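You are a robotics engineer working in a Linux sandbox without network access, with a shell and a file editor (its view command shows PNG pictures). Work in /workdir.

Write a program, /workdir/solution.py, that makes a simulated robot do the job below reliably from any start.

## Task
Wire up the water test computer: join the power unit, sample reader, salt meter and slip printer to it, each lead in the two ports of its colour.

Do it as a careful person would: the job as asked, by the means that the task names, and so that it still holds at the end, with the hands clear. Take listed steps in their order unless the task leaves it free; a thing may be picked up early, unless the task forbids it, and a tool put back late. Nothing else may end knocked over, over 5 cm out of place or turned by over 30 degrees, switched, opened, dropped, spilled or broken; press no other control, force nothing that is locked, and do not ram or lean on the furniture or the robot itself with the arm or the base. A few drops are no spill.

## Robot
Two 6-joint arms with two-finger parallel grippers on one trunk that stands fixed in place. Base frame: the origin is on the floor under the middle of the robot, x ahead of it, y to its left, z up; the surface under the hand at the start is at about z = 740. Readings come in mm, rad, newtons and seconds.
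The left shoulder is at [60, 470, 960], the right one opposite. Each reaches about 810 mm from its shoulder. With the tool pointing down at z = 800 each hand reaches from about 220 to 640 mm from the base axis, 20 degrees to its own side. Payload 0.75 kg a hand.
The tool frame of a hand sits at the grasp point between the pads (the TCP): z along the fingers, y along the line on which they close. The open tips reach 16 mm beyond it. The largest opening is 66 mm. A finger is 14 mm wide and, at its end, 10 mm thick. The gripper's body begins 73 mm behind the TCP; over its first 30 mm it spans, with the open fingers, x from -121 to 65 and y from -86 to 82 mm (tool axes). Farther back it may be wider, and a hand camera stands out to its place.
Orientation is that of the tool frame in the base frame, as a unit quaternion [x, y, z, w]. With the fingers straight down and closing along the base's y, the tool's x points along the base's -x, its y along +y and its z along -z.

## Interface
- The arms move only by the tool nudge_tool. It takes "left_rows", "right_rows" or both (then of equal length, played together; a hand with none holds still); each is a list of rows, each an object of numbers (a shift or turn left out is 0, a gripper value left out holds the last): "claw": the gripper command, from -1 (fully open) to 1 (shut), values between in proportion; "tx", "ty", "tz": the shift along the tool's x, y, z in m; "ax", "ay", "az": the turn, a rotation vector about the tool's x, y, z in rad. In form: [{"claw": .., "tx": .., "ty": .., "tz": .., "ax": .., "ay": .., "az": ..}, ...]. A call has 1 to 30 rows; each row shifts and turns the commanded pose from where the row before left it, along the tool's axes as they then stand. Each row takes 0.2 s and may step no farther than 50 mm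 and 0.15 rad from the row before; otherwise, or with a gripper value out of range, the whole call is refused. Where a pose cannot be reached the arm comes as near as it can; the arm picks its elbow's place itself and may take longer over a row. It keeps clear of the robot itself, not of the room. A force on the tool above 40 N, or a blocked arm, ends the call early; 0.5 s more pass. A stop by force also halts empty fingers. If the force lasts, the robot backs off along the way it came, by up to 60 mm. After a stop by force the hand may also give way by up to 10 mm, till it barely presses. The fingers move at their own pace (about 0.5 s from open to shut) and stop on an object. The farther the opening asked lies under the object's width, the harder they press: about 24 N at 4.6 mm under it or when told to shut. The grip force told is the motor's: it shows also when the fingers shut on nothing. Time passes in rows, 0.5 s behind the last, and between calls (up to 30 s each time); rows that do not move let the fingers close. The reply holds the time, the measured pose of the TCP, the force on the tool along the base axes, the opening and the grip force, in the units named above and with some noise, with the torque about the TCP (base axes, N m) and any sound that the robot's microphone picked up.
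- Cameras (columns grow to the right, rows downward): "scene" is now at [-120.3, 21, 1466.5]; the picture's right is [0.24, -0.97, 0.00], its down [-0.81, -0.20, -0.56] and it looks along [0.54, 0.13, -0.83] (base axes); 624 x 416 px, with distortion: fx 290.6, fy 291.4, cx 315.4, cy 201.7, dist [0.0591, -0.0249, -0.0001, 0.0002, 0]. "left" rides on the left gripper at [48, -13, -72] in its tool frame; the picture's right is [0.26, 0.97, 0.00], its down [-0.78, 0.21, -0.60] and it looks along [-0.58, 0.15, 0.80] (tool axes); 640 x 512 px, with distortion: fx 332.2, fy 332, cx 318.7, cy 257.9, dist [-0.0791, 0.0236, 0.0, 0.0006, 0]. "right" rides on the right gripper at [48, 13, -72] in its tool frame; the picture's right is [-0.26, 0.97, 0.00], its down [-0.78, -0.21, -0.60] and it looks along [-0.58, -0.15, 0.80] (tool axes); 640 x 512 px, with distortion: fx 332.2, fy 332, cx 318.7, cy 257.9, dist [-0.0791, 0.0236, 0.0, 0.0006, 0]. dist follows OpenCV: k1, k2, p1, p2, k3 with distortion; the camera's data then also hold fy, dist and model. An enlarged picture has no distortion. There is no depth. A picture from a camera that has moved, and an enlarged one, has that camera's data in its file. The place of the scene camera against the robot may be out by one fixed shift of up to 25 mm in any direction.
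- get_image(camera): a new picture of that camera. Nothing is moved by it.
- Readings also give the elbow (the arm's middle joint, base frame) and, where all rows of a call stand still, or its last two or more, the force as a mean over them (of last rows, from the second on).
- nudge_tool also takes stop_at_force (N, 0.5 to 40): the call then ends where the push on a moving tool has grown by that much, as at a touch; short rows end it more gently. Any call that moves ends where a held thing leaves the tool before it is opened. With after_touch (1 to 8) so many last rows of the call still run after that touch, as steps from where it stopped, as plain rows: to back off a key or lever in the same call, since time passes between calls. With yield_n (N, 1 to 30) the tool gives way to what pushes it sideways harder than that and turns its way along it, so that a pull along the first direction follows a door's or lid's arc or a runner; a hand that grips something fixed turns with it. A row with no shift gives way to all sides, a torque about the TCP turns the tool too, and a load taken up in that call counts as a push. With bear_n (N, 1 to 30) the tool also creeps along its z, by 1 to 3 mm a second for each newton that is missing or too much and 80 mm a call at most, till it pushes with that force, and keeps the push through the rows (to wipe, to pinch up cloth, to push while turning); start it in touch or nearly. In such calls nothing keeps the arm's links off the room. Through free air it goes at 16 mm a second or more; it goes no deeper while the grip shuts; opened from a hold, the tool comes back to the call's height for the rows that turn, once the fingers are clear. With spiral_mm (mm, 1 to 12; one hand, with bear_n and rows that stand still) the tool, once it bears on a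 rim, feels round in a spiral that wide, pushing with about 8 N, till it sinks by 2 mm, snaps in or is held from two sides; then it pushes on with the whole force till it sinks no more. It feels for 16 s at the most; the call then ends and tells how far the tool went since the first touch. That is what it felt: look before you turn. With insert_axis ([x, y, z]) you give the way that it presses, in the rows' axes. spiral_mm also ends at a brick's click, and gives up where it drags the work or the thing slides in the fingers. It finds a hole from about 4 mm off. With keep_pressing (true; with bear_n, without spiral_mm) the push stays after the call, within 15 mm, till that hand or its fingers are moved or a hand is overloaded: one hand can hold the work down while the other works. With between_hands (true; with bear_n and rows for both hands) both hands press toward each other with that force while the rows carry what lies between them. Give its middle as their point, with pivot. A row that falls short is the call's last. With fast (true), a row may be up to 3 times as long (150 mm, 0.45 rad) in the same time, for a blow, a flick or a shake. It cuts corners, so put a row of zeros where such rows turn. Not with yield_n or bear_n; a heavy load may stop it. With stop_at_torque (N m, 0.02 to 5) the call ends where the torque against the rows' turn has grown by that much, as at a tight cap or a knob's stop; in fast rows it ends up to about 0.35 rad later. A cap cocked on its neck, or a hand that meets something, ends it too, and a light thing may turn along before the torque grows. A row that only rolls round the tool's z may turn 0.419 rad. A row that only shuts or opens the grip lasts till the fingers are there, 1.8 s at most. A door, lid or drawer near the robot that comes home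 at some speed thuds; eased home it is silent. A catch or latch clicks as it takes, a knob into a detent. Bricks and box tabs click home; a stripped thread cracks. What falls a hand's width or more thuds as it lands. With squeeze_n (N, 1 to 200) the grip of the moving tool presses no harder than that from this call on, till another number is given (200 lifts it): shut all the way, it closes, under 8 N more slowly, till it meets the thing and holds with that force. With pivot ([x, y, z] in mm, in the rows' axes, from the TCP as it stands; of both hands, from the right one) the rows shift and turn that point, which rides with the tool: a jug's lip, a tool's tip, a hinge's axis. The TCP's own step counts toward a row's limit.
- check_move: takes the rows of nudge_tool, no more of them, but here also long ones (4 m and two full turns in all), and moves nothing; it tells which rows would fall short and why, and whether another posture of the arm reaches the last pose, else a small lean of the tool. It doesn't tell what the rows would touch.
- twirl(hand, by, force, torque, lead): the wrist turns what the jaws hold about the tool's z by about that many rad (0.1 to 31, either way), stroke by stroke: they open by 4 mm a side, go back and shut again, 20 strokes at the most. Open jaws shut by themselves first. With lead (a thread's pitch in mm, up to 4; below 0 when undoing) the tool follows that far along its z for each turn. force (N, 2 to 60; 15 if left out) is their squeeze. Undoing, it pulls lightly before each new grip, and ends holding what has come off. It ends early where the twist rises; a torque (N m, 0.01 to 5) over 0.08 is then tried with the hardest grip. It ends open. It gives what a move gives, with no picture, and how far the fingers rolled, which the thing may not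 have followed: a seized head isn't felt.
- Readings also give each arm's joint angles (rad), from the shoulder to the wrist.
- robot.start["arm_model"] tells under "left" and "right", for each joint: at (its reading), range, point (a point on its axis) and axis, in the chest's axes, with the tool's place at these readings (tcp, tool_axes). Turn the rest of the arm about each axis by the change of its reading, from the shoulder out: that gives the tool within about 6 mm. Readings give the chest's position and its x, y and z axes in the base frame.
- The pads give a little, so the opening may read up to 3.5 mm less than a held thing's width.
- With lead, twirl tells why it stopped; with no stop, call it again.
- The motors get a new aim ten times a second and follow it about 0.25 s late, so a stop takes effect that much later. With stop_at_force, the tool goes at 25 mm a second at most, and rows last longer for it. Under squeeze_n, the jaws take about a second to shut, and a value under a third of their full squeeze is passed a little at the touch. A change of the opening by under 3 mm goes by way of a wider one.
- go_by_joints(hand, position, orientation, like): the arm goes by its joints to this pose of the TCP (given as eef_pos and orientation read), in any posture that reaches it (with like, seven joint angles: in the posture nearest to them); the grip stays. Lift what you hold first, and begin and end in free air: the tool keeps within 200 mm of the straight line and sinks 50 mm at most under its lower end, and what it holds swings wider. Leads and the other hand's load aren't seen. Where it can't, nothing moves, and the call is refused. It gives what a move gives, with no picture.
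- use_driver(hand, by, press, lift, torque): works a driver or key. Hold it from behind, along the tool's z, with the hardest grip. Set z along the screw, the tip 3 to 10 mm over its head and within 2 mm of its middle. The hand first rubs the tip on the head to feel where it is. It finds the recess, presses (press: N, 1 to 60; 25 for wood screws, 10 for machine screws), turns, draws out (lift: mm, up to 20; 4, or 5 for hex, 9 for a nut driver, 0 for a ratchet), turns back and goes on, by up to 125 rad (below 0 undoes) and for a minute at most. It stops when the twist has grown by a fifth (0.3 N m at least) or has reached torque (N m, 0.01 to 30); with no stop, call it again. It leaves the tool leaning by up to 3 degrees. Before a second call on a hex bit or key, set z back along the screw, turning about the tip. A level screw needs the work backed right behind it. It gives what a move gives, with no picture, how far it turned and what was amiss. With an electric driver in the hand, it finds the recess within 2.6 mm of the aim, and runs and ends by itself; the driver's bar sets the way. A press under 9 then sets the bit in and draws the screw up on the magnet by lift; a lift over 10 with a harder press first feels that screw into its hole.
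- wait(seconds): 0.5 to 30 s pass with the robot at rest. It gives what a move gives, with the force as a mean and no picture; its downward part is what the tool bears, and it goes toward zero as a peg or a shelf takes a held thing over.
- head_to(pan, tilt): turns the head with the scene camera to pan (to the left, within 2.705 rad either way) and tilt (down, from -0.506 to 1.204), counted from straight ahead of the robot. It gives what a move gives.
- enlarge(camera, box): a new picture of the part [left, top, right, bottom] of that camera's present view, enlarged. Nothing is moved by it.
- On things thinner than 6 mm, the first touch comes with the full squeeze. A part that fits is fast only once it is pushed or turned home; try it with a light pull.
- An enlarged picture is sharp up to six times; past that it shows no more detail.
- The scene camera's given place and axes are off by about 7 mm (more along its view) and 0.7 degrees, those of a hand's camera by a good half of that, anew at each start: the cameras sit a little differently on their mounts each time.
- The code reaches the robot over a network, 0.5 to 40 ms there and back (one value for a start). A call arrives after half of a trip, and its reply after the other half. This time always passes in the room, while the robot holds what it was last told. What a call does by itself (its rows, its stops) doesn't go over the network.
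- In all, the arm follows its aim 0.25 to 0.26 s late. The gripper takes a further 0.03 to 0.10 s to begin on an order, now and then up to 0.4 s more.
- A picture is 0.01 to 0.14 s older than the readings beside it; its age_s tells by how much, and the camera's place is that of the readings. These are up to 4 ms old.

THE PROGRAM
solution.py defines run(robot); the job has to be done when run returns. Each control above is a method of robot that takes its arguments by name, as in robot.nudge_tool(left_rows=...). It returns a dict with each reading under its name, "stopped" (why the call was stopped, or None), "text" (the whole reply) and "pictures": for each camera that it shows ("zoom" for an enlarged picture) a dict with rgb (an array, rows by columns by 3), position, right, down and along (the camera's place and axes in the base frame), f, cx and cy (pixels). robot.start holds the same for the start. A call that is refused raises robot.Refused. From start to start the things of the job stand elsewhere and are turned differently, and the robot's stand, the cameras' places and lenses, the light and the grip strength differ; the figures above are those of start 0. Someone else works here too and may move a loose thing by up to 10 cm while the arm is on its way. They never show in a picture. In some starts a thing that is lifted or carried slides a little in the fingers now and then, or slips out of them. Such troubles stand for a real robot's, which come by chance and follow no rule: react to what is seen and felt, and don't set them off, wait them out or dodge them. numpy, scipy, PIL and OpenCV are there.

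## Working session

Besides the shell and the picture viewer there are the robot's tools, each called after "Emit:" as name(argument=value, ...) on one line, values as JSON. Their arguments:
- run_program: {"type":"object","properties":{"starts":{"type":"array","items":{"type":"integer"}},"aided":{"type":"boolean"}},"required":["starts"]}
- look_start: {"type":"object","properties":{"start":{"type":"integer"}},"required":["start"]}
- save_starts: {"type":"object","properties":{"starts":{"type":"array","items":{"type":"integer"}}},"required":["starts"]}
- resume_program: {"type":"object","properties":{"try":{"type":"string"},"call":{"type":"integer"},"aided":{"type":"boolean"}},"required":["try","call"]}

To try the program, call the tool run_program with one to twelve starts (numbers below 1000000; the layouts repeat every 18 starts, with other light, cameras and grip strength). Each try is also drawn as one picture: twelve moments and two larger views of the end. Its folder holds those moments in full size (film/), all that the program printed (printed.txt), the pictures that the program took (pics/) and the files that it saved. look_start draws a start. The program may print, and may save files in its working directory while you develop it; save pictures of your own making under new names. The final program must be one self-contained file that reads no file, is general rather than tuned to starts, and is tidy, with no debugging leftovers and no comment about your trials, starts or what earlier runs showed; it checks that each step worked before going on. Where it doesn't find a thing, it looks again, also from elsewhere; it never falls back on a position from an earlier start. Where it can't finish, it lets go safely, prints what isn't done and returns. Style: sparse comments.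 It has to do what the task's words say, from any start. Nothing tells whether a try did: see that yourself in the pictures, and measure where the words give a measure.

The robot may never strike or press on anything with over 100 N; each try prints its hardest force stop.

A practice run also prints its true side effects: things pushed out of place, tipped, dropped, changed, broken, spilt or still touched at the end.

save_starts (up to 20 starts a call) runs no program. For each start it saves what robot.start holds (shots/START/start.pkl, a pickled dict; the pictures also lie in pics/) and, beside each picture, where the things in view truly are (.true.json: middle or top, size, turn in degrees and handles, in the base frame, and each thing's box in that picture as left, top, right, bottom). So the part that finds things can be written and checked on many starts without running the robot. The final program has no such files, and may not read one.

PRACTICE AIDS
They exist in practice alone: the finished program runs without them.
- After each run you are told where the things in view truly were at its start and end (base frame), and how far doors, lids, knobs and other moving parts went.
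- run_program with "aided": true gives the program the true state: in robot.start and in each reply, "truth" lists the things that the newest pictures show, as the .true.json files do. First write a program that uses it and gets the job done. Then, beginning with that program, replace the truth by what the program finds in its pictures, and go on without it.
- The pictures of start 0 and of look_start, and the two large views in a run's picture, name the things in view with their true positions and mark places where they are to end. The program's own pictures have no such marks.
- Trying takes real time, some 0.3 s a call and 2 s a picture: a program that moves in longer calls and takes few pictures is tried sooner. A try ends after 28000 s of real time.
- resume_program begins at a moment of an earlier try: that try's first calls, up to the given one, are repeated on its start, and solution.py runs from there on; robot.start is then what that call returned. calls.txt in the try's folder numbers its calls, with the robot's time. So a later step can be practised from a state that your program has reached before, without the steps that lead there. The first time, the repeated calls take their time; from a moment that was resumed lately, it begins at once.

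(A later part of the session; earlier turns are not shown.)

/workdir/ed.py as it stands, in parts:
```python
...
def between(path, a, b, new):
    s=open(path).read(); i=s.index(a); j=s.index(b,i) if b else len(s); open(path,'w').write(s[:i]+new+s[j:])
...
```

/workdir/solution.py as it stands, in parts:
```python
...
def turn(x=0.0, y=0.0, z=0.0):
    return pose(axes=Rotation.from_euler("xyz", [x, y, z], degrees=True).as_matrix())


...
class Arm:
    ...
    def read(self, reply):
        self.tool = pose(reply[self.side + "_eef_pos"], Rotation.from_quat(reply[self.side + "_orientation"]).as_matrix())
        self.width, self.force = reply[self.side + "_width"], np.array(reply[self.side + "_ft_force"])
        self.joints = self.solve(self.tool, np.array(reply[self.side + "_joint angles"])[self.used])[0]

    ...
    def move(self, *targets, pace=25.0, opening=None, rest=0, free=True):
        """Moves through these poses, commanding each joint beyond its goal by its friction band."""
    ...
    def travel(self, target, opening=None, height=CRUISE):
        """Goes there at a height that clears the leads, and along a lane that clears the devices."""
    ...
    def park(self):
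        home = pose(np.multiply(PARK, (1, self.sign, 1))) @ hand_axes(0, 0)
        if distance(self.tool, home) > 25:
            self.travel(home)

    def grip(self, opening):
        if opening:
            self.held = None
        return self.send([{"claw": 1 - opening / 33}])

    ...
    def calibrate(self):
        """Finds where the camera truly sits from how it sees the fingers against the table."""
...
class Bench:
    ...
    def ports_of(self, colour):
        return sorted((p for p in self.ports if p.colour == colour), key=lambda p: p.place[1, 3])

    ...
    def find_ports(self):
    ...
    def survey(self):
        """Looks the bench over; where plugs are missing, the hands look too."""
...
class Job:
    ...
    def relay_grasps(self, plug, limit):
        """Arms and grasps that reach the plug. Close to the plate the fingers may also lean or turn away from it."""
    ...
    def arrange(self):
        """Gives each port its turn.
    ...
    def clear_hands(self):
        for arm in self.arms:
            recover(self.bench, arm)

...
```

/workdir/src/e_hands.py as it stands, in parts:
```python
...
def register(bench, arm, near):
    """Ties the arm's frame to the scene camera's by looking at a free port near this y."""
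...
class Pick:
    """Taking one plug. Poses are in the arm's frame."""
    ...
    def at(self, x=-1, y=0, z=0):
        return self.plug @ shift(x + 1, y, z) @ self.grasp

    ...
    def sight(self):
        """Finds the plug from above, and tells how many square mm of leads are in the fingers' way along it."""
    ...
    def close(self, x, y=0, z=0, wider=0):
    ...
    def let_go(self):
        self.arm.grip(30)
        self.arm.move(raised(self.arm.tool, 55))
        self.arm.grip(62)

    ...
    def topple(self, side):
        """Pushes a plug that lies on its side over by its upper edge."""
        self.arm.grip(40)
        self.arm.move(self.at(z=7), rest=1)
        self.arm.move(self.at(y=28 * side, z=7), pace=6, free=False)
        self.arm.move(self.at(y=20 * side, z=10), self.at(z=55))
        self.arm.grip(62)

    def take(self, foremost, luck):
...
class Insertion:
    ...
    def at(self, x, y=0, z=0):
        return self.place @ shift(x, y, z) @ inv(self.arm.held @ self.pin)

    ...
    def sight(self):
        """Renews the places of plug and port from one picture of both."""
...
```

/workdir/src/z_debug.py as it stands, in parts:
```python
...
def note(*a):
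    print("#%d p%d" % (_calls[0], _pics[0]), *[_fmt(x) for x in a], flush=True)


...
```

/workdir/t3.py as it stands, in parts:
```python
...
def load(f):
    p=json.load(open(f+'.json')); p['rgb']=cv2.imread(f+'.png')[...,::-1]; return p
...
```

```bash
cd /workdir; cat src/z_debug.py | head -100; cat test_hook.py; cat build.sh; grep -E "plan|plug2|grip|DRAW|TOW|Trouble|CAME|not moved" runs/034_start170/log.txt | cut -c1-230 | head -70
```

```text
import os, pickle, time
np.set_printoptions(suppress=True, linewidth=200, precision=1)
_calls = [0]; _pics = [0]


def _fmt(a):
    if isinstance(a, np.ndarray):
        if a.shape == (4, 4): return "<%d %d %d y%d>" % (*a[:3, 3], heading(a))
        if a.shape == (6,) and np.abs(a[3:]).max() < 3.2 and not getattr(a, "raw", 0): a = a * [1, 1, 1, 57.3, 57.3, 57.3]
        return "[" + " ".join("%.1f" % v for v in a.ravel()) + "]"
    if isinstance(a, (float, np.floating)): return "%.2f" % a
    if isinstance(a, (list, tuple)): return "(" + ", ".join(_fmt(x) for x in a) + ")"
    return str(a)


def note(*a):
    print("#%d p%d" % (_calls[0], _pics[0]), *[_fmt(x) for x in a], flush=True)


def extra(r):
    return [l for l in r["text"].split("\n") if not l.startswith(("left", "right", "chest", "head", "clock", "stops so far"))]


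_fit = Fit.__init__; _last = []
def _fit2(self, start, parts, *a, **k):
    _fit(self, start, parts, *a, **k)
    view = parts[0][0]
    if getattr(view, "number", None) is None: return
    img = getattr(view, "drawn", None)
    if img is None:
        img = view.drawn = (255 * (np.clip(view.rgb[..., ::-1], 0, 255) / 255) ** 0.75).astype(np.uint8).copy()
    img = img.copy()
    for v, _, o in parts:
        if v is view:
            px = v.project(apply(self.pose, o(v, self.pose)[0]))
            for p, s in zip(px, v.shows(px)):
                cv2.circle(img, tuple(np.clip(p * 4, -1e5, 1e5).astype(int).tolist()), 5, (0, 255, 0) if s else (255, 0, 255), -1, shift=2)
    cv2.putText(img, "p%d s%.2f" % (view.number, self.support), (5, 25), 0, 0.8, (0, 255, 255), 2)
    cv2.imwrite("dbg/%03d.jpg" % view.number, img)
Fit.__init__ = _fit2

_look = Arm.look
def _look2(self, *a, **k):
    v = _look(self, *a, **k); _pics[0] += 1; v.number = _pics[0]
    cv2.imwrite("dbg/%03d.jpg" % v.number, np.clip(v.rgb[..., ::-1], 0, 255).astype(np.uint8))
    pickle.dump(dict(pic=_last[0], camera=v.camera, tool=self.tool, width=self.width, side=self.side), open("dbg/%03d.pkl" % v.number, "wb"))
    return v
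Arm.look = _look2


_rec = []
_send = Arm.send
def _send2(self, rows, **options):
    before = dict(tool0=self.tool, joints0=self.joints.copy(), command=self.command, held=self.held is not None)
    try:
        return _send(self, rows, **options)
    finally:
        r = _reply[0]
        _rec.append(dict(before, n=_calls[0], side=self.side, rows=rows, options=options, tool=self.tool, joints=self.joints.copy(), after=self.command,
                         cj=self.solve(before["command"])[0], force=r[self.side + "_ft_force"], torque=r[self.side + "_torque"], clock=r["clock"], stopped=r["stopped"], width=self.width))
Arm.send = _send2
_reply = [None]


class _Robot:
    def __init__(self, r): self.r = r; self.start = r.start; self.Refused = r.Refused
    def __getattr__(self, n):
        f = getattr(self.r, n)
        def g(**k):
            _calls[0] += 1
            out = f(**k)
            if n == "nudge_tool": _reply[0] = out
            if n == "enlarge": _last[:] = [out["pictures"]["zoom"]]
            if n in ("nudge_tool", "go_by_joints", "wait") and extra(out): note("!!", str(extra(out)).replace("; the commanded pose is now the measured one", "")[:260])
            if n == "check_move" and "short" in out["text"]: note("check", out["text"][:130])
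            if n == "enlarge" and k["camera"] == "scene": pickle.dump(_last[0], open("dbg/s%03d.pkl" % _calls[0], "wb"))
            return out
        return g


_run = run
def run(robot):
    os.makedirs("dbg", exist_ok=True)
    import sys
    out = sys.stdout; sys.stdout = open("log.txt", "w")
    try: _run(_Robot(robot))
    finally:
        pickle.dump(dict(rec=_rec, start={k: v for k, v in robot.start.items() if k != "pictures"}), open("rec.pkl", "wb"))
        sys.stdout.close(); sys.stdout = out
        print("".join(l for l in open("log.txt") if not l.startswith("#"))[-900:])

def _work(self):
    bench = self.bench
    for arm in self.arms: arm.park()
    for arm in self.arms: arm.calibrate(); arm.park()
    bench.find_ports()
    for arm in self.arms: register(bench, arm, 190 * arm.sign); arm.park()
    bench.survey(); self.arrange()
    arm = self.arms[1]
    right, left = bench.ports_of("red")
    while not right.filled:
        try: self.carry(right, *self.plan(right)[1:])
        except Trouble as t: print("test trouble", t); self.clear_hands()
        bench.survey(); self.arrange()
    k = int(abs(self.arms[0].robot.start["left_eef_pos"][0]) * 10) % 2
    spot = pose((212, right.place[1, 3] + 70, 749)) @ turn(z=(70, 55)[k])
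    grasp = grasp_frame(0)
    note("TEST nasty", spot)
    try:
        Pick(bench, arm, "red", arm.frame @ left.plug, grasp).take(5, 0)
        lay_down(arm, spot @ turn(x=25) )
    except Trouble as t: print("test trouble", t); self.clear_hands()
    for n in range(4):
        try:
            bench.survey(); self.arrange()
            if left.filled: break
            move = self.plan(left); note("TEST twist", np.degrees(Rotation.from_matrix(move[2][:3, :3]).as_rotvec()) if move else None)
            self.carry(*move)
        except self.faults as t: print("test trouble", t); self.clear_hands()
    for port in [bench.ports_of("blue")[1], bench.ports_of("yellow")[0]]:
        try:
            bench.survey(); self.arrange(); self.carry(*self.plan(port))
        except self.faults as t: print("test trouble", t); self.clear_hands()
    self.clear_hands()
    for port, out in zip([p for p in bench.ports if p.filled], (7.5, 7, 8, 7.5)):
        ins = port.insertion; arm = ins.arm
        ins.gap(); ins.gap(14, 18)
        pick = Pick(bench, arm, port.colour, ins.place @ shift(-BODY[0]), ins.grasp); pick.close(-3, z=-3, wider=7); pick.hold()
        note("TEST pull", str(port), out)
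        arm.move(pick.at(-3 - out, 0, -3), pace=3, rest=2, free=False); pick.let_go(); arm.park()
    note("TEST inspect")
    self.inspect()
    note("TEST doubtful", [str(p) for p in self.doubtful])
    self.inspect()
Job.work = _work
#!/bin/bash
cd /workdir; cat src/[a-y]_*.py src/z_debug.py > solution.py; python3 -m py_compile solution.py
#39 p2 plan the red port of the salt meter <316 -288 747 y3> right tilt 14.00 cost 0.69 spot None 
#43 p4 plug2 [0.0 0.0 0.0 2.7 1.4 -0.0] 0.98 clutter (0, 0, 0, 0, 0, 0, 0, 0, 0, 0, 0, 0, 0, 0)
#46 p4 grip -5.00 0 17.00
#75 p10 plan the blue port of the computer <338 161 747 y-6> left tilt 14.00 cost 10.13 spot <292 156 747 y0> wish
#79 p12 plug2 [0.0 0.0 0.0 1.3 0.5 -0.0] 0.98 clutter (1, 1, 1, 0, 0, 0, 0, 0, 0, 0, 0, 0, 0, 0)
#82 p12 grip -3.00 0 17.00
#92 p12 plan the blue port of the sample reader <355 314 747 y-6> left tilt 14.00 cost 1.53 spot None 
#96 p14 plug2 [0.0 0.0 0.0 1.2 0.3 -0.0] 0.98 clutter (1, 1, 1, 0, 0, 0, 0, 0, 0, 0, 0, 0, 0, 0)
#99 p14 grip -5.00 0 17.20
#136 p22 plan the yellow port of the computer <361 -25 747 y15> right tilt 20.00 cost 0.02 spot None 
#140 p24 plug2 [0.0 0.0 0.0 3.1 1.8 -0.0] 0.97 clutter (1, 2, 2, 2, 0, 0, 0, 0, 0, 0, 0, 0, 0, 0)
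#143 p24 grip -3.00 0 17.20
#169 p30 plan the red port of the computer <343 -103 747 y18> right tilt 0.00 cost 25.39 spot <292 -168 747 y0> wish
#173 p32 plug2 [0.0 0.0 0.0 3.7 0.7 -0.0] 0.76 clutter (31, 39, 49, 54, 58, 59, 60, 59, 59, 58, 57, 57, 57, 57)
#176 p32 grip -23.00 0 13.10
#176 p32 TOW
#183 p34 plug2 [0.0 0.0 0.0 3.9 0.5 -0.0] 0.98 clutter (29, 14, 4, 0, 2, 9, 19, 30, 44, 55, 61, 63, 64, 64)
#186 p34 grip -3.00 0 16.80
#186 p34 DRAW BACK
#197 p34 plan the yellow port of the slip printer <403 -173 747 y-6> right tilt 20.00 cost 0.29 spot None 
#201 p36 plug2 [0.0 0.0 0.0 2.1 2.4 -0.0] 0.97 clutter (4, 6, 6, 5, 2, 0, 2, 2, 5, 9, 11, 12, 12, 112)
#204 p36 grip -3.00 0 17.10
#204 p36 DRAW BACK
#231 p42 plan the black port of the computer <368 68 747 y-30> left tilt 20.00 cost 0.02 spot None 
#235 p44 plug2 [0.0 0.0 0.0 3.1 -1.0 0.0] 0.91 clutter (2, 3, 3, 4, 4, 5, 5, 5, 4, 2, 1, 0, 0, 0)
#238 p44 grip -3.00 0 16.90
#273 p52 plan the blue port of the computer <344 109 747 y-36> left tilt 14.00 cost 21.70 spot <388 -24 747 y-18> wish
#277 p54 plug2 [0.0 0.0 0.0 1.2 2.1 -0.0] 0.78 clutter (37, 37, 38, 39, 36, 34, 32, 29, 24, 22, 35, 47, 57, 57)
#281 p54 grip 5.00 0 17.50
#281 p54 DRAW BACK
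#291 p54 CAME OUT the black port of the computer
#305 p55 plan the black port of the computer <481 -31 747 y-39> left tilt 38.00 cost 117.86 spot None 
Trouble: the left arm was stopped: stopped in row 18 (left hand): the force on the tool passed its limit at 40 N (the readings are from after the stop); the commanded pose is now the measured one.
#313 p55 plan the black port of the computer <481 -31 747 y-39> left tilt 38.00 cost 117.86 spot None 
Trouble: the left arm was stopped: stopped in row 8 (left hand): the force on the tool passed its limit at 40 N (the readings are from after the stop); the commanded pose is now the measured one.
#323 p56 plan the black port of the computer <481 -31 747 y-39> left tilt 38.00 cost 117.86 spot None 
Trouble: the left arm was stopped: stopped in row 8 (left hand): the force on the tool passed its limit at 40 N (the readings are from after the stop); the commanded pose is now the measured one.
#332 p57 not moved the black port of the computer 119.48
#333 p57 plan the black port of the power unit <442 182 747 y39> left tilt 20.00 cost 0.22 spot None 
#337 p59 plug2 [0.0 0.0 0.0 5.4 -1.3 0.1] 0.82 clutter (6, 7, 7, 4, 2, 0, 0, 0, 0, 0, 0, 0, 0, 0)
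#340 p59 grip -3.00 0 16.80
#369 p66 plan the black port of the computer <441 30 747 y-63> left tilt 0.00 cost 40.14 spot <280 120 747 y0> wish
#373 p68 plug2 [0.0 0.0 0.0 3.7 6.1 -0.2] 0.76 clutter (2, 2, 5, 8, 12, 17, 20, 20, 21, 17, 10, 3, 0, 0)
#376 p68 grip -7.00 0 16.70
#376 p68 DRAW BACK
#391 p69 plan the blue port of the computer <406 125 747 y-27> left tilt 20.00 cost 8.90 spot <400 -42 747 y-18> 
#395 p71 plug2 [0.0 0.0 0.0 2.3 1.0 -0.0] 0.99 clutter (0, 0, 0, 0, 0, 0, 0, 0, 0, 0, 0, 0, 0, 0)
#398 p71 grip -3.00 0 17.20
#408 p71 plan the blue port of the computer <402 -43 747 y-51> right tilt 26.00 cost 1.21 spot None 
#412 p73 plug2 [0.0 0.0 0.0 -1.2 5.2 0.1] 0.97 clutter (21, 17, 18, 17, 15, 12, 6, 1, 0, 0, 0, 0, 0, 0)
#415 p73 grip -1.00 0 17.10
#444 p79 plan the red port of the computer <298 -163 747 y9> right tilt 0.00 cost 10.68 spot <364 -42 747 y-18> 
#448 p81 plug2 [0.0 0.0 0.0 3.9 1.1 -0.0] 0.99 clutter (0, 0, 0, 0, 0, 0, 0, 0, 0, 0, 0, 0, 0, 0)
#451 p81 grip -3.00 0 17.40
#461 p81 plan the red port of the computer <371 -46 747 y9> left tilt 38.00 cost 3.34 spot None 
#465 p83 plug2 [0.0 0.0 0.0 3.7 -0.5 0.0] 0.98 clutter (0, 0, 0, 0, 0, 0, 0, 0, 0, 0, 0, 0, 0, 0)
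#469 p83 grip -3.00 0 17.20
#506 p91 plan the black port of the computer <295 13 747 y-59> left tilt -15.00 cost 13.49 spot <304 282 747 y0> 
#510 p93 plug2 [0.0 0.0 0.0 2.7 -3.1 0.1] 0.85 clutter (0, 0, 0, 0, 0, 0, 0, 0, 0, 1, 1, 1, 0, 0)
#513 p93 grip -3.00 0 14.00
#521 p95 plug2 [0.0 0.0 0.0 -0.5 -0.6 -0.0] 0.78 clutter (0, 0, 0, 0, 0, 0, 0, 0, 3, 9, 9, 9, 13, 34)
#525 p95 grip -3.00 0 13.80
#533 p97 plug2 [0.0 0.0 0.0 1.6 -0.1 0.0] 0.82 clutter (0, 0, 0, 0, 0, 0, 0, 0, 0, 1, 1, 0, 0, 0)
#536 p97 grip -3.00 0 13.80
#544 p99 plug2 [0.0 0.0 0.0 -0.5 -0.7 -0.0] 0.77 clutter (0, 0, 0, 0, 0, 0, 0, 0, 0, 3, 3, 3, 0, 4)
#547 p99 grip -3.00 0 14.10
#555 p101 plug2 [0.0 0.0 0.0 0.6 -0.6 0.0] 0.83 clutter (0, 0, 0, 0, 0, 0, 0, 1, 1, 1, 1, 0, 0, 20)
#558 p101 grip -3.00 0 14.10
#566 p103 plug2 [0.0 0.0 0.0 -0.7 -1.3 -0.0] 0.78 clutter (0, 0, 0, 0, 0, 0, 0, 0, 2, 6, 9, 13, 15, 22)
#569 p103 grip -3.00 0 14.10
```

```bash
cd /workdir; cat runs/03[0-4]_*/log.txt | grep -E " grip " | awk '{print $(NF-2), $NF}' | sort -n | awk '$1<-7' | tr '\n' ';'; echo; cat runs/03[0-4]_*/log.txt | grep -E " grip " | awk '$(NF-2)>=-7 {printf "%.1f\n", $NF}' | sort -n | uniq -c | tr '\n' ';'
```

```text
-23.00 13.10;-17.00 16.90;-13.00 16.70;-13.00 17.00;-13.00 17.00;-13.00 17.10;-11.00 16.70;-11.00 17.00;
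      5 0.0;      3 0.1;      1 0.4;      1 13.7;      7 13.8;      7 13.9;      7 14.0;     15 14.1;      8 14.2;      3 14.3;      1 16.4;      3 16.5;      8 16.6;     41 16.7;     57 16.8;     70 16.9;     97 17.0;     64 17.1;     50 17.2;     24 17.3;     12 17.4;      4 17.5;      1 17.6;      1 17.7;
```

```bash
cd /workdir; for f in runs/0[12]*/log.txt; do grep -E " grip -(19|2[0-9])" $f | awk -v f=$f '{printf "%s:%s ", $4, $NF}'; done; echo; grep -c TOPPLE runs/*/log.txt | grep -v ":0"; sed -n '/#276/,/#292/p' runs/034_start170/log.txt | cut -c1-200
```

```text
-23.00:16.80 -19.00:17.10 -23.00:4.90 -21.00:16.60 -23.00:0.10 -23.00:16.90 -23.00:16.40 -23.00:16.50 -23.00:17.00 -23.00:2.90 -23.00:7.70 -23.00:16.80 -23.00:16.70 -21.00:16.90 -23.00:16.50 -23.00:16.90 -23.00:16.90 -23.00:16.70 -23.00:16.60 -19.00:16.80 -19.00:17.10 -19.00:0.00 -23.00:12.80 -23.00:17.00 -23.00:16.70 -21.00:16.80 -23.00:16.90 -21.00:16.80 -19.00:17.00 -19.00:17.00 -21.00:16.80 -19.00:17.10 
runs/016_start9/log.txt:13
runs/022_start87/log.txt:2
runs/034_start170/log.txt:48
```

```bash
cd /workdir; grep -E " grip |TOPPLE|plan " runs/016_start9/log.txt | grep -B1 -A1 TOPPLE | cut -c1-100 | head -50;  grep -E " grip |TOPPLE|plan " runs/022_start87/log.txt | grep -B2 -A2 TOPPLE | cut -c1-120; ls runs/034_start170/
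```

```text
#657 p129 grip -1.00 0 14.10
#657 p129 TOPPLE
#666 p131 grip -1.00 0 13.80
#666 p131 TOPPLE
#675 p133 grip -1.00 0 13.80
#675 p133 TOPPLE
#684 p135 grip -1.00 0 14.00
#684 p135 TOPPLE
#694 p137 grip -1.00 0 14.00
#694 p137 TOPPLE
#703 p139 grip -1.00 0 14.00
#703 p139 TOPPLE
#712 p139 plan the blue port of the computer <442 77 747 y-33> left tilt 14.00 cost 7.89 spot <442 3
#720 p141 grip -1.00 0 14.40
#720 p141 TOPPLE
#729 p143 grip -1.00 0 14.10
#729 p143 TOPPLE
#738 p145 grip -1.00 0 14.10
#738 p145 TOPPLE
#747 p147 grip -1.00 0 14.10
#747 p147 TOPPLE
#756 p149 grip -1.00 0 14.10
#756 p149 TOPPLE
#765 p151 grip -1.00 0 14.00
#765 p151 TOPPLE
#774 p151 plan the blue port of the computer <428 71 747 y-56> left tilt 32.00 cost 1.92 spot None
#783 p154 grip -1.00 0 14.40
#783 p154 TOPPLE
#792 p156 grip -1.00 0 0.00
#692 p127 plan the yellow port of the slip printer <438 -49 747 y-69> right tilt 0.00 cost 59.95 spot <412 -150 747 y-36
#699 p129 grip -7.00 0 14.30
#699 p129 TOPPLE
#710 p131 grip -1.00 0 14.00
#710 p131 TOPPLE
#760 p144 grip -4 0 16.80
#785 p151 grip -4 0 16.90
calls.txt
dbg
film
film.png
log.txt
pics
printed.txt
rec.pkl
solution.py
```

```bash
cd /workdir; cp -r src old/src_v11; cat > /tmp/e.py <<'EOF'
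from ed import *
between(H, "    def topple(self, side):", "    def take(self", '''    def topple(self, side):
        """Tips over a plug that lies on its side with an upward stroke. A level push would only slide it."""
        self.arm.grip(44)
        self.arm.move(self.at(y=11 * side, z=1), pace=6, rest=1, free=False)
        self.arm.move(self.at(y=37 * side, z=20), pace=3, free=False)
        self.arm.move(self.at(z=55), opening=62)

''')
EOF
cat ed.py; python3 /tmp/e.py; sed -n '/def topple/,/def take/p' src/e_hands.py
cat > test_hook.py <<'EOF'

def _work(self):
    bench = self.bench
    for arm in self.arms: arm.park()
    for arm in self.arms: arm.calibrate(); arm.park()
    bench.find_ports()
    for arm in self.arms: register(bench, arm, 190 * arm.sign); arm.park()
    bench.survey(); self.arrange()
    n = 0
    for port in [bench.ports_of("red")[0], bench.ports_of("blue")[1], bench.ports_of("yellow")[0], bench.ports_of("black")[1]]:
        try:
            _, arm, g, _ = self.relay_grasps(port.plug, 100)[0]
            pick = Pick(bench, arm, port.colour, arm.frame @ port.plug, g)
            arm.travel(pick.at(z=55), opening=62)
            pick.sight()
            n += 1; s = (-1) ** n
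            pick.grasp = turn(x=-33 * s) @ g
            pick.close(-28, z=0, wider=-6)
            pick.grasp = turn(x=36 * s) @ g
            arm.move(pick.at(-28, 0, 4), pace=5, free=False, rest=2)
            note("TEST twisted", str(port), arm.width)
            pick.let_go(); pick.grasp = g
            pick.take(5, n // 2)
            note("TEST taken", arm.width)
            pick.let_go(); arm.park()
        except self.faults as t: print("test trouble", t); self.clear_hands()
Job.work = _work
EOF
cat src/[a-y]_*.py src/z_debug.py test_hook.py > solution.py; python3 -m py_compile solution.py
```

```text
def sub(path, old, new, n=1):
    s=open(path).read(); assert s.count(old)>=1,(path,old); open(path,'w').write(s.replace(old,new,n))
def between(path, a, b, new):
    s=open(path).read(); i=s.index(a); j=s.index(b,i) if b else len(s); open(path,'w').write(s[:i]+new+s[j:])
G,V,A,B,H,J=('/workdir/src/'+n+'.py' for n in ('a_geom','b_vision','c_arm','d_bench','e_hands','f_job'))
    def topple(self, side):
        """Tips over a plug that lies on its side with an upward stroke. A level push would only slide it."""
        self.arm.grip(44)
        self.arm.move(self.at(y=11 * side, z=1), pace=6, rest=1, free=False)
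        self.arm.move(self.at(y=37 * side, z=20), pace=3, free=False)
        self.arm.move(self.at(z=55), opening=62)

    def take(self, foremost, luck):
```

Emit:
run_program(starts=[170,165])

```text
start 170: the program ran to its end; ended at 118 s after 82 calls; force stops 2, the hardest at 47 N; side effects: none; picture: runs/035_start170/film.png
truly, at the start (base frame, mm): blue lead middle [206.0, 247.0, 743.0]; blue plug middle [334.0, 309.0, 747.0], turned -97.0 degrees; blue plug middle [316.0, 156.0, 747.0], turned -97.0 degrees; black lead middle [285.0, 191.0, 743.0]; black plug middle [428.0, 194.0, 747.0], turned -121.0 degrees; black plug middle [348.0, 62.0, 747.0], turned -121.0 degrees; yellow lead middle [244.0, -139.0, 743.0]; yellow plug middle [341.0, -31.0, 747.0], turned -74.0 degrees; yellow plug middle [382.0, -180.0, 747.0], turned -74.0 degrees; red lead middle [171.0, -227.0, 741.0]; red plug middle [289.0, -142.0, 748.0], turned -87.0 degrees; red plug middle [297.0, -296.0, 747.0], turned -87.0 degrees; salt meter middle [529.0, -227.0, 780.0], turned -88.0 degrees; sample reader middle [555.0, 238.0, 791.0], turned -90.0 degrees; test computer middle [548.0, -1.0, 877.0], turned -88.0 degrees; slip printer middle [549.0, -381.0, 805.0], turned -84.0 degrees
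truly, at the end (base frame, mm): blue lead middle [206.0, 247.0, 743.0]; blue plug middle [334.0, 309.0, 747.0], turned -97.0 degrees; blue plug middle [316.0, 156.0, 747.0], turned -97.0 degrees; black lead middle [285.0, 191.0, 743.0]; black plug middle [428.0, 194.0, 747.0], turned -121.0 degrees; black plug middle [348.0, 62.0, 747.0], turned -121.0 degrees; yellow lead middle [318.0, -87.0, 743.0]; yellow plug middle [345.0, -29.0, 747.0], turned -74.0 degrees; yellow plug middle [378.0, 49.0, 747.0], turned -1.0 degrees; red lead middle [171.0, -227.0, 739.0]; red plug middle [289.0, -141.0, 747.0], turned -85.0 degrees; red plug middle [297.0, -296.0, 747.0], turned -87.0 degrees; reagent tablet box middle [300.0, 690.0, 748.0], turned 7.0 degrees; power unit middle [541.0, 415.0, 783.0], turned -69.0 degrees; slip printer middle [549.0, -381.0, 805.0], turned -84.0 degrees; salt meter middle [529.0, -227.0, 780.0], turned -88.0 degrees
test trouble the right arm fell short
test trouble the left arm was stopped: stopped in row 3 (left hand): the force on the tool passed its limit at 47 N (the readings are from after the stop); the commanded pose is now the measured one
test trouble no yellow plug lies where it was seen
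test trouble the left arm was stopped: stopped in row 3 (left hand): the force on the tool passed its limit at 44 N (the readings are from after the stop); the commanded pose is now the measured one
Not done: no plug is surely home in the black port of the power unit, the black port of the computer, the blue port of the sample reader, the blue port of the computer, the red port of the salt meter, the red port of the computer, the yellow port of the slip printer, the yellow port of the computer.

start 165: the program ran to its end; ended at 138 s after 96 calls; force stops 0; side effects: none; picture: runs/035_start165/film.png
truly, at the start (base frame, mm): blue lead middle [266.0, 227.0, 743.0]; blue plug middle [381.0, 331.0, 747.0], turned -68.0 degrees; blue plug middle [385.0, 180.0, 747.0], turned -74.0 degrees; black lead middle [346.0, 78.0, 743.0]; black plug middle [473.0, 142.0, 747.0], turned -95.0 degrees; black plug middle [457.0, -11.0, 747.0], turned -96.0 degrees; yellow lead middle [287.0, -94.0, 743.0]; yellow plug middle [378.0, 18.0, 748.0], turned -71.0 degrees; yellow plug middle [427.0, -128.0, 747.0], turned -71.0 degrees; red lead middle [316.0, -420.0, 743.0]; red plug middle [398.0, -300.0, 747.0], turned -67.0 degrees; red plug middle [459.0, -442.0, 747.0], turned -67.0 degrees; test computer middle [581.0, -49.0, 877.0], turned -92.0 degrees; sample reader middle [592.0, 191.0, 791.0], turned -90.0 degrees; power unit middle [604.0, 331.0, 783.0], turned -87.0 degrees
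truly, at the end (base frame, mm): blue lead middle [266.0, 227.0, 743.0]; blue plug middle [381.0, 331.0, 747.0], turned -68.0 degrees; blue plug middle [385.0, 180.0, 747.0], turned -74.0 degrees; black lead middle [346.0, 78.0, 743.0]; black plug middle [473.0, 142.0, 747.0], turned -95.0 degrees; black plug middle [457.0, -11.0, 747.0], turned -96.0 degrees; yellow lead middle [270.0, -101.0, 744.0]; yellow plug middle [378.0, 18.0, 747.0], turned -70.0 degrees; yellow plug middle [391.0, -138.0, 747.0], turned -63.0 degrees; red lead middle [312.0, -417.0, 744.0]; red plug middle [398.0, -301.0, 747.0], turned -67.0 degrees; red plug middle [448.0, -425.0, 747.0], turned -63.0 degrees; reagent tablet box middle [350.0, 640.0, 748.0], turned 7.0 degrees; slip printer middle [599.0, -426.0, 805.0], turned -92.0 degrees; white mailer right inner wall middle [369.0, 757.0, 741.0], turned to 0.0 degrees (shut 90.0, open 0.0); white mailer right wall top middle [369.0, 789.0, 741.0], turned to 0.0 degrees (shut 90.0, open 0.0)
truly, parts that move: white mailer right inner wall turns from 90 (shut) to 0 (open) degrees: 0 at the start, 0 to 0 on the way, 0 at the end; white mailer right wall top turns from 90 (shut) to 0 (open) degrees: 0 at the start, 0 to 0 on the way, 0 at the end
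test trouble the right arm fell short
test trouble the left arm fell short
test trouble the left arm fell short
Not done: no plug is surely home in the black port of the power unit, the black port of the computer, the blue port of the sample reader, the blue port of the computer, the red port of the computer, the red port of the salt meter, the yellow port of the slip printer, the yellow port of the computer.
```

```bash
cd /workdir; cut -c1-220 runs/035_start170/log.txt | grep -v "^Not"; cut -c1-220 runs/035_start165/log.txt | grep -v "^Not"; sed -n 45,60p runs/035_start165/calls.txt | cut -c1-200
```

```text
#7 p0 calibration left 0.90 [-5.0 3.2 -4.3 0.0 0.4 -0.7]
#13 p0 calibration right 0.91 [0.1 7.2 3.1 -0.3 -0.6 0.2]
#19 p0 ports (<491 392 780 y0>, <491 95 780 y0>, <501 243 780 y0>, <496 -28 780 y0>, <476 -222 780 y0>, <493 33 780 y0>, <496 -381 780 y0>, <498 -90 779 y0>)
#21 p1 register left [-19.0 -12.7 0.5] 0.94
#24 p2 register right [-23.9 -2.3 0.9] 0.95
#28 p2 loose black ((0.95, <369 68 747 y-30>), (0.93, <449 198 747 y-30>))
#28 p2 loose blue ((0.98, <355 313 747 y-6>), (0.98, <338 161 747 y-6>))
#28 p2 loose red ((0.99, <308 -135 747 y3>), (0.98, <316 -288 747 y3>))
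#28 p2 loose yellow ((0.98, <402 -173 747 y15>), (0.98, <360 -25 747 y15>))
#30 p3 plug red 0.97 0.94 [0.3 2.9 1.4 1.6 3.7 -0.0]
#32 p4 plug2 [0.0 0.0 0.0 2.5 1.2 -0.0] 0.98 clutter (0, 0, 0, 0, 0, 0, 0, 0, 0, 0, 0, 0, 0, 0)
#34 p4 miss [14.9 8.2 22.0]
#36 p4 miss [16.6 8.2 23.3]
#38 p4 grip -28 0 0.00
#39 p4 TEST twisted the red port of the salt meter 0.00
test trouble the right arm fell short
#46 p5 plug blue 0.97 0.98 [1.8 8.7 -0.3 1.1 0.7 -7.2]
#48 p6 plug2 [0.0 0.0 0.0 1.0 0.1 -0.0] 0.98 clutter (1, 1, 1, 0, 0, 0, 0, 0, 0, 0, 0, 0, 0, 0)
#50 p6 !! ['stopped in row 3 (left hand): the force on the tool passed its limit at 47 N (the readings are from after the stop)']
test trouble the left arm was stopped: stopped in row 3 (left hand): the force on the tool passed its limit at 47 N (the readings are from after the stop); the commanded pose is now the measured one
#55 p7 plug yellow 0.98 0.97 [2.6 3.7 2.2 1.7 2.3 0.4]
#57 p8 plug2 [0.0 0.0 0.0 2.7 -0.4 0.0] 0.97 clutter (2, 3, 3, 3, 1, 0, 0, 0, 0, 0, 1, 1, 7, 34)
#59 p8 !! ['heard: thud']
#59 p8 miss [2.5 1.3 5.9]
#61 p8 grip -28 0 0.00
#62 p8 TEST twisted the yellow port of the slip printer 0.00
test trouble no yellow plug lies where it was seen
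#73 p11 plug black 0.92 0.95 [0.1 8.0 -1.3 2.4 -0.2 -7.8]
#75 p12 plug2 [0.0 0.0 0.0 2.3 -2.0 0.0] 0.93 clutter (3, 4, 3, 3, 4, 5, 5, 4, 5, 11, 20, 30, 29, 25)
#77 p12 !! ['stopped in row 3 (left hand): the force on the tool passed its limit at 44 N (the readings are from after the stop)']
test trouble the left arm was stopped: stopped in row 3 (left hand): the force on the tool passed its limit at 44 N (the readings are from after the stop); the commanded pose is now the measured one
#7 p0 calibration left 0.94 [0.6 4.9 10.1 0.4 0.1 0.1]
#13 p0 calibration right 0.89 [1.4 6.0 6.6 0.3 -0.3 0.3]
#19 p0 ports (<535 323 780 y0>, <513 45 780 y0>, <523 189 780 y0>, <509 -77 780 y0>, <511 -16 780 y0>, <532 -269 780 y0>, <525 -417 780 y0>, <506 -138 780 y0>)
#21 p1 register left [-0.2 6.4 -0.6] 0.92
#24 p2 register right [1.6 2.7 0.4] 0.91
#28 p2 loose black ((0.94, <478 139 747 y-6>), (0.93, <462 -10 747 y-6>))
#28 p2 loose blue ((0.96, <392 178 747 y15>), (0.96, <389 327 747 y21>))
#28 p2 loose red ((0.95, <400 -297 747 y20>), (0.94, <459 -437 747 y23>))
#28 p2 loose yellow ((0.96, <431 -126 747 y18>), (0.96, <382 17 747 y18>))
#30 p3 plug red 0.94 0.91 [-3.0 -5.9 -0.4 -1.7 -0.4 5.0]
#32 p4 plug2 [0.0 0.0 0.0 -2.6 1.5 0.0] 0.98 clutter (1, 1, 1, 0, 0, 0, 0, 0, 0, 0, 1, 4, 5, 5)
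#34 p4 miss [3.7 -1.2 6.6]
#36 p4 grip -28 0 0.10
#37 p4 TEST twisted the red port of the salt meter 0.10
test trouble the right arm fell short
#44 p5 plug blue 0.97 0.87 [-3.5 5.1 1.6 0.7 0.5 0.2]
#46 p6 plug2 [0.0 0.0 0.0 -0.3 1.8 0.0] 0.90 clutter (1, 2, 2, 0, 0, 0, 0, 0, 0, 0, 0, 0, 0, 0)
#48 p6 miss [13.0 1.2 21.8]
#50 p6 miss [13.9 1.3 22.6]
#52 p6 grip -28 0 0.00
#53 p6 TEST twisted the blue port of the sample reader 0.00
test trouble the left arm fell short
#60 p7 plug yellow 0.98 0.97 [-3.3 -7.6 -1.7 -3.6 -0.0 6.1]
#62 p8 plug2 [0.0 0.0 0.0 -2.9 3.4 0.1] 0.95 clutter (3, 4, 4, 4, 2, 2, 2, 2, 2, 1, 1, 0, 0, 2)
#64 p8 miss [1.8 2.8 5.5]
#66 p8 grip -28 0 0.00
#67 p8 TEST twisted the yellow port of the slip printer 0.00
#72 p9 plug yellow 0.97 0.92 [1.6 18.2 -1.8 -3.1 3.7 13.2]
#74 p10 plug2 [0.0 0.0 0.0 -0.2 -0.2 -0.0] 0.92 clutter (2, 2, 2, 2, 0, 0, 0, 0, 1, 5, 13, 20, 23, 23)
#76 p10 miss [-1.4 -0.7 -1.2]
#77 p10 grip -3.00 0 16.80
#77 p10 DRAW BACK
#78 p10 TEST taken 16.80
#84 p11 plug black 0.94 0.81 [0.8 1.9 0.4 1.8 2.4 0.4]
#86 p12 plug2 [0.0 0.0 0.0 2.3 -0.7 0.0] 0.93 clutter (1, 1, 1, 0, 0, 0, 9, 9, 9, 4, 12, 39, 39, 76)
#88 p12 miss [8.5 -4.8 20.9]
#90 p12 miss [9.9 -4.1 24.2]
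test trouble the left arm fell short
45 70.5 s nudge_tool
46 70.5 s enlarge
47 73.0 s nudge_tool
48 73.7 s nudge_tool
49 74.5 s nudge_tool
50 75.3 s nudge_tool
51 76.0 s nudge_tool
52 77.0 s nudge_tool
53 77.8 s nudge_tool
54 78.7 s nudge_tool
55 79.5 s nudge_tool
56 80.8 s nudge_tool
57 83.2 s nudge_tool
58 84.0 s nudge_tool
59 87.2 s nudge_tool
60 87.2 s enlarge
```

View /workdir/runs/035_start170/film.png

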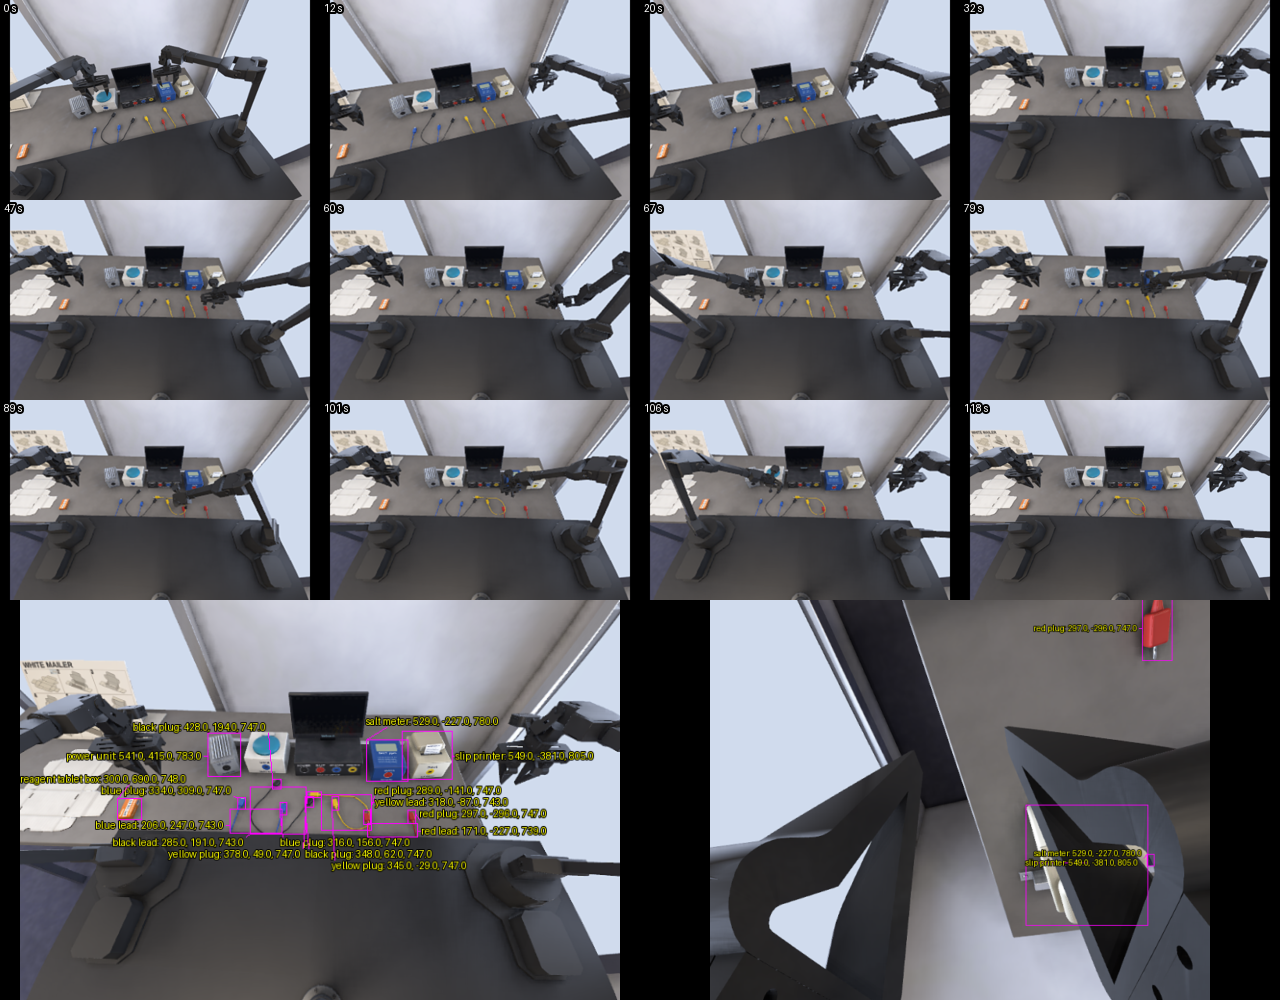

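```bash
cd /workdir; python3 - <<'EOF'
import pickle, numpy as np
from scipy.spatial.transform import Rotation as R
np.set_printoptions(suppress=True, precision=1, linewidth=200)
for run, ns in (("035_start170",(33,34,35,36,39,49,50,58,59,62,77)),("035_start165",(33,34,37,47,48,49,50,87,88))):
    rec=pickle.load(open(f"runs/{run}/rec.pkl","rb"))["rec"]
    for r in rec:
        if r["n"] in ns:
            T=r["tool"]; C=r["command"]
            print(run[-3:], r["n"], r["side"], len(r["rows"]), T[:3,3], "z", np.round(T[:3,2],2)*100, "cmd", C[:3,3], np.round(C[:3,2],2)*100, "F", np.array(r["force"]), "q", np.degrees(r["joints"]).round(0))
EOF
```

```text
170 33 right 7 [ 276.3 -291.4  781.1] z [ 21.  23. -95.] cmd [ 265.8 -297.3  763.7] [ 22.  54. -81.] F [ 7.9  8.6 -6.5] q [ 37.   9. 149.  30.   6.   6.]
170 34 right 6 [ 277.6 -290.1  782.1] z [ 22.  24. -95.] cmd [ 259.8 -299.7  758.4] [ 21.  54. -82.] F [ 6.5  7.  -4.8] q [ 37.   8. 149.  38.   5.  -2.]
170 35 right 5 [ 278.1 -290.9  782.5] z [ 22.  25. -94.] cmd [ 265.8 -297.3  763.7] [ 22.  54. -81.] F [ 8.5  8.7 -5.5] q [ 37.   8. 149.  49.   5. -13.]
170 36 right 5 [ 279.3 -290.1  783.4] z [ 23.  26. -94.] cmd [ 259.8 -299.7  758.4] [ 21.  54. -82.] F [ 8.1  6.7 -4.3] q [ 36.   8. 150.  63.   5. -28.]
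170 39 right 11 [ 280.3 -291.   783.6] z [ 25.  27. -93.] cmd [ 262.6 -281.9  763.1] [ 27. -56. -78.] F [ 6.2  3.2 -3.3] q [ 36.   8. 150.  81.   4. -44.]
170 49 left 7 [312.9 323.5 765.3] z [ 11. -57. -81.] cmd [312.7 325.1 761.3] [ 12. -57. -82.] F [-12.6   9.5  25.9] q [  8.  21. 146.  90.  33. -87.]
170 50 left 3 [312.5 322.7 765.9] z [ 13. -58. -81.] cmd [305.5 324.5 755.9] [ 10. -56. -82.] F [-4.1  0.2  8.3] q [  8.  21. 146.  92.  33. -89.]
170 58 right 8 [ 357.2 -184.   774.5] z [ 11.  58. -80.] cmd [ 355.1 -188.4  763.7] [ 10.  57. -81.] F [-7.2 -5.4 18.9] q [ 32.  26. 127.  89.  26. -62.]
170 59 right 3 [ 354.1 -186.7  767. ] z [ 10.  59. -80.] cmd [ 348.6 -190.2  757.6] [  8.  57. -82.] F [-1.1 -2.3 21.7] q [ 31.  28. 127.  90.  27. -64.]
170 62 right 13 [ 338.3 -176.7  754.1] z [ 37. -50. -78.] cmd [ 347.9 -172.3  763.8] [ 39. -49. -78.] F [ -8.  -10.7   7.1] q [ 62.  43.  96. -38.  65.  65.]
170 77 left 3 [409.5 217.7 766.1] z [  4. -67. -74.] cmd [410.9 216.7 754.5] [  5. -65. -76.] F [-0.7  2.9  7. ] q [ 19.  34. 117.  78.  39. -79.]
165 33 right 7 [ 435.6 -462.4  765.1] z [ 15.  64. -75.] cmd [ 434.2 -463.7  760.7] [ 16.  64. -76.] F [-9.9 -1.4 17.9] q [-19.  34. 116.  56.  52. -85.]
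165 34 right 3 [ 435.3 -462.6  765. ] z [ 17.  64. -75.] cmd [ 428.7 -461.8  754.9] [ 15.  64. -75.] F [-2.9 -5.  23.8] q [-20.  34. 117.  58.  52. -87.]
165 37 right 12 [ 427.3 -452.   761.9] z [ 46.   7. -89.] cmd [ 427.8 -448.1  770.6] [ 66. -25. -71.] F [ 9.6 -1.4  0.2] q [   1.   21.  137.  143.    7. -174.]
165 47 left 8 [364.7 332.9 780.4] z [ 32. -19. -93.] cmd [356.3 331.9 762.8] [ 42. -41. -81.] F [10.6 -5.6 -7.8] q [ 22.  14. 140.  38.   5.   8.]
165 48 left 5 [366.1 333.4 781. ] z [ 33. -20. -92.] cmd [350.1 333.6 756.7] [ 41. -40. -82.] F [ 9.5 -4.5 -5.8] q [ 22.  14. 141.  50.   4.  -4.]
165 49 left 5 [366.4 333.8 781.5] z [ 34. -20. -92.] cmd [356.3 331.9 762.8] [ 42. -41. -81.] F [10.2 -5.3 -6.7] q [ 22.  14. 141.  59.   4. -13.]
165 50 left 4 [367.  333.5 781.8] z [ 34. -21. -92.] cmd [350.1 333.6 756.7] [ 41. -40. -82.] F [ 9.7 -3.7 -5.6] q [ 22.  14. 141.  66.   4. -20.]
165 87 left 8 [455.8 154.  776.5] z [ 40. -37. -84.] cmd [449.9 157.3 759.5] [ 38. -54. -75.] F [10.5 -6.8 -8. ] q [ 37.  33. 109.  28.   7.   9.]
165 88 left 4 [456.  153.2 777.2] z [ 41. -38. -83.] cmd [445.1 160.5 751.8] [ 38. -53. -76.] F [ 9.6 -6.2 -7.8] q [ 37.  33. 109.  39.   5.  -2.]
```

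```bash
cd /workdir; python3 - <<'EOF'
s=open('test_hook.py').read()
i=s.index("            pick.sight()\n"); j=s.index("        except self.faults")
s=s[:i]+'''            n += 1; side = (-1) ** n
            for k in range(6):
                pick.sight()
                pick.close(-2)
                note("TEST width", str(port), arm.width)
                if arm.width < 15.5:
                    pick.topple(side)
                else:
                    arm.grip(44)
                    arm.move(pick.at(y=11 * side, z=-2), pace=6, rest=1, free=False)
                    arm.move(pick.at(y=(27, 22, 32)[k % 3] * side, z=14), pick.at(y=(32, 28, 38)[k % 3] * side, z=22), pace=3, free=False)
                    arm.move(pick.at(z=55), opening=62)
                side = -side
            arm.park()
'''+s[j:]
open('test_hook.py','w').write(s)
EOF
cat src/[a-y]_*.py src/z_debug.py test_hook.py > solution.py; python3 -m py_compile solution.py
```

```text
(no output)
```

Emit:
run_program(starts=[170,165])

```text
start 170: the program ran to its end; ended at 386 s after 292 calls; force stops 0; side effects: none; picture: runs/036_start170/film.png
truly, at the start (base frame, mm): blue lead middle [206.0, 247.0, 743.0]; blue plug middle [334.0, 309.0, 747.0], turned -97.0 degrees; blue plug middle [316.0, 156.0, 747.0], turned -97.0 degrees; black lead middle [285.0, 191.0, 743.0]; black plug middle [428.0, 194.0, 747.0], turned -121.0 degrees; black plug middle [348.0, 62.0, 747.0], turned -121.0 degrees; yellow lead middle [244.0, -139.0, 743.0]; yellow plug middle [341.0, -31.0, 747.0], turned -74.0 degrees; yellow plug middle [382.0, -180.0, 747.0], turned -74.0 degrees; red lead middle [171.0, -227.0, 741.0]; red plug middle [289.0, -142.0, 748.0], turned -87.0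 degrees; red plug middle [297.0, -296.0, 747.0], turned -87.0 degrees; salt meter middle [529.0, -227.0, 780.0], turned -88.0 degrees; sample reader middle [555.0, 238.0, 791.0], turned -90.0 degrees; test computer middle [548.0, -1.0, 877.0], turned -88.0 degrees; slip printer middle [549.0, -381.0, 805.0], turned -84.0 degrees
truly, at the end (base frame, mm): blue lead middle [207.0, 247.0, 743.0]; blue plug middle [335.0, 308.0, 747.0], turned -96.0 degrees; blue plug middle [316.0, 156.0, 747.0], turned -97.0 degrees; black lead middle [286.0, 192.0, 743.0]; black plug middle [433.0, 204.0, 747.0], turned -116.0 degrees; black plug middle [348.0, 62.0, 747.0], turned -121.0 degrees; yellow lead middle [243.0, -138.0, 743.0]; yellow plug middle [341.0, -31.0, 747.0], turned -74.0 degrees; yellow plug middle [379.0, -172.0, 747.0], turned -71.0 degrees; red lead middle [171.0, -225.0, 741.0]; red plug middle [289.0, -142.0, 747.0], turned -88.0 degrees; red plug middle [297.0, -288.0, 747.0], turned -84.0 degrees; reagent tablet box middle [300.0, 690.0, 748.0], turned 7.0 degrees; power unit middle [541.0, 415.0, 783.0], turned -69.0 degrees; slip printer middle [549.0, -381.0, 805.0], turned -84.0 degrees; salt meter middle [529.0, -227.0, 780.0], turned -88.0 degrees
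Not done: no plug is surely home in the black port of the power unit, the black port of the computer, the blue port of the sample reader, the blue port of the computer, the red port of the salt meter, the red port of the computer, the yellow port of the slip printer, the yellow port of the computer.

start 165: the program ran to its end; ended at 409 s after 281 calls; force stops 0; side effects: none; picture: runs/036_start165/film.png
truly, at the start (base frame, mm): blue lead middle [266.0, 227.0, 743.0]; blue plug middle [381.0, 331.0, 747.0], turned -68.0 degrees; blue plug middle [385.0, 180.0, 747.0], turned -74.0 degrees; black lead middle [346.0, 78.0, 743.0]; black plug middle [473.0, 142.0, 747.0], turned -95.0 degrees; black plug middle [457.0, -11.0, 747.0], turned -96.0 degrees; yellow lead middle [287.0, -94.0, 743.0]; yellow plug middle [378.0, 18.0, 748.0], turned -71.0 degrees; yellow plug middle [427.0, -128.0, 747.0], turned -71.0 degrees; red lead middle [316.0, -420.0, 743.0]; red plug middle [398.0, -300.0, 747.0], turned -67.0 degrees; red plug middle [459.0, -442.0, 747.0], turned -67.0 degrees; test computer middle [581.0, -49.0, 877.0], turned -92.0 degrees; sample reader middle [592.0, 191.0, 791.0], turned -90.0 degrees; power unit middle [604.0, 331.0, 783.0], turned -87.0 degrees
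truly, at the end (base frame, mm): blue lead middle [265.0, 230.0, 743.0]; blue plug middle [380.0, 325.0, 747.0], turned -78.0 degrees; blue plug middle [385.0, 180.0, 747.0], turned -74.0 degrees; black lead middle [345.0, 79.0, 743.0]; black plug middle [473.0, 146.0, 747.0], turned -94.0 degrees; black plug middle [457.0, -11.0, 747.0], turned -96.0 degrees; yellow lead middle [287.0, -94.0, 743.0]; yellow plug middle [378.0, 18.0, 747.0], turned -71.0 degrees; yellow plug middle [427.0, -125.0, 747.0], turned -72.0 degrees; red lead middle [317.0, -419.0, 743.0]; red plug middle [398.0, -300.0, 747.0], turned -67.0 degrees; red plug middle [461.0, -442.0, 747.0], turned -69.0 degrees; reagent tablet box middle [350.0, 640.0, 748.0], turned 7.0 degrees; slip printer middle [599.0, -426.0, 805.0], turned -92.0 degrees; white mailer right inner wall middle [369.0, 757.0, 741.0], turned to 0.0 degrees (shut 90.0, open 0.0); white mailer right wall top middle [369.0, 789.0, 741.0], turned to 0.0 degrees (shut 90.0, open 0.0)
truly, parts that move: white mailer right inner wall turns from 90 (shut) to 0 (open) degrees: 0 at the start, 0 to 0 on the way, 0 at the end; white mailer right wall top turns from 90 (shut) to 0 (open) degrees: 0 at the start, 0 to 0 on the way, 0 at the end
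Not done: no plug is surely home in the black port of the power unit, the black port of the computer, the blue port of the sample reader, the blue port of the computer, the red port of the computer, the red port of the salt meter, the yellow port of the slip printer, the yellow port of the computer.
```

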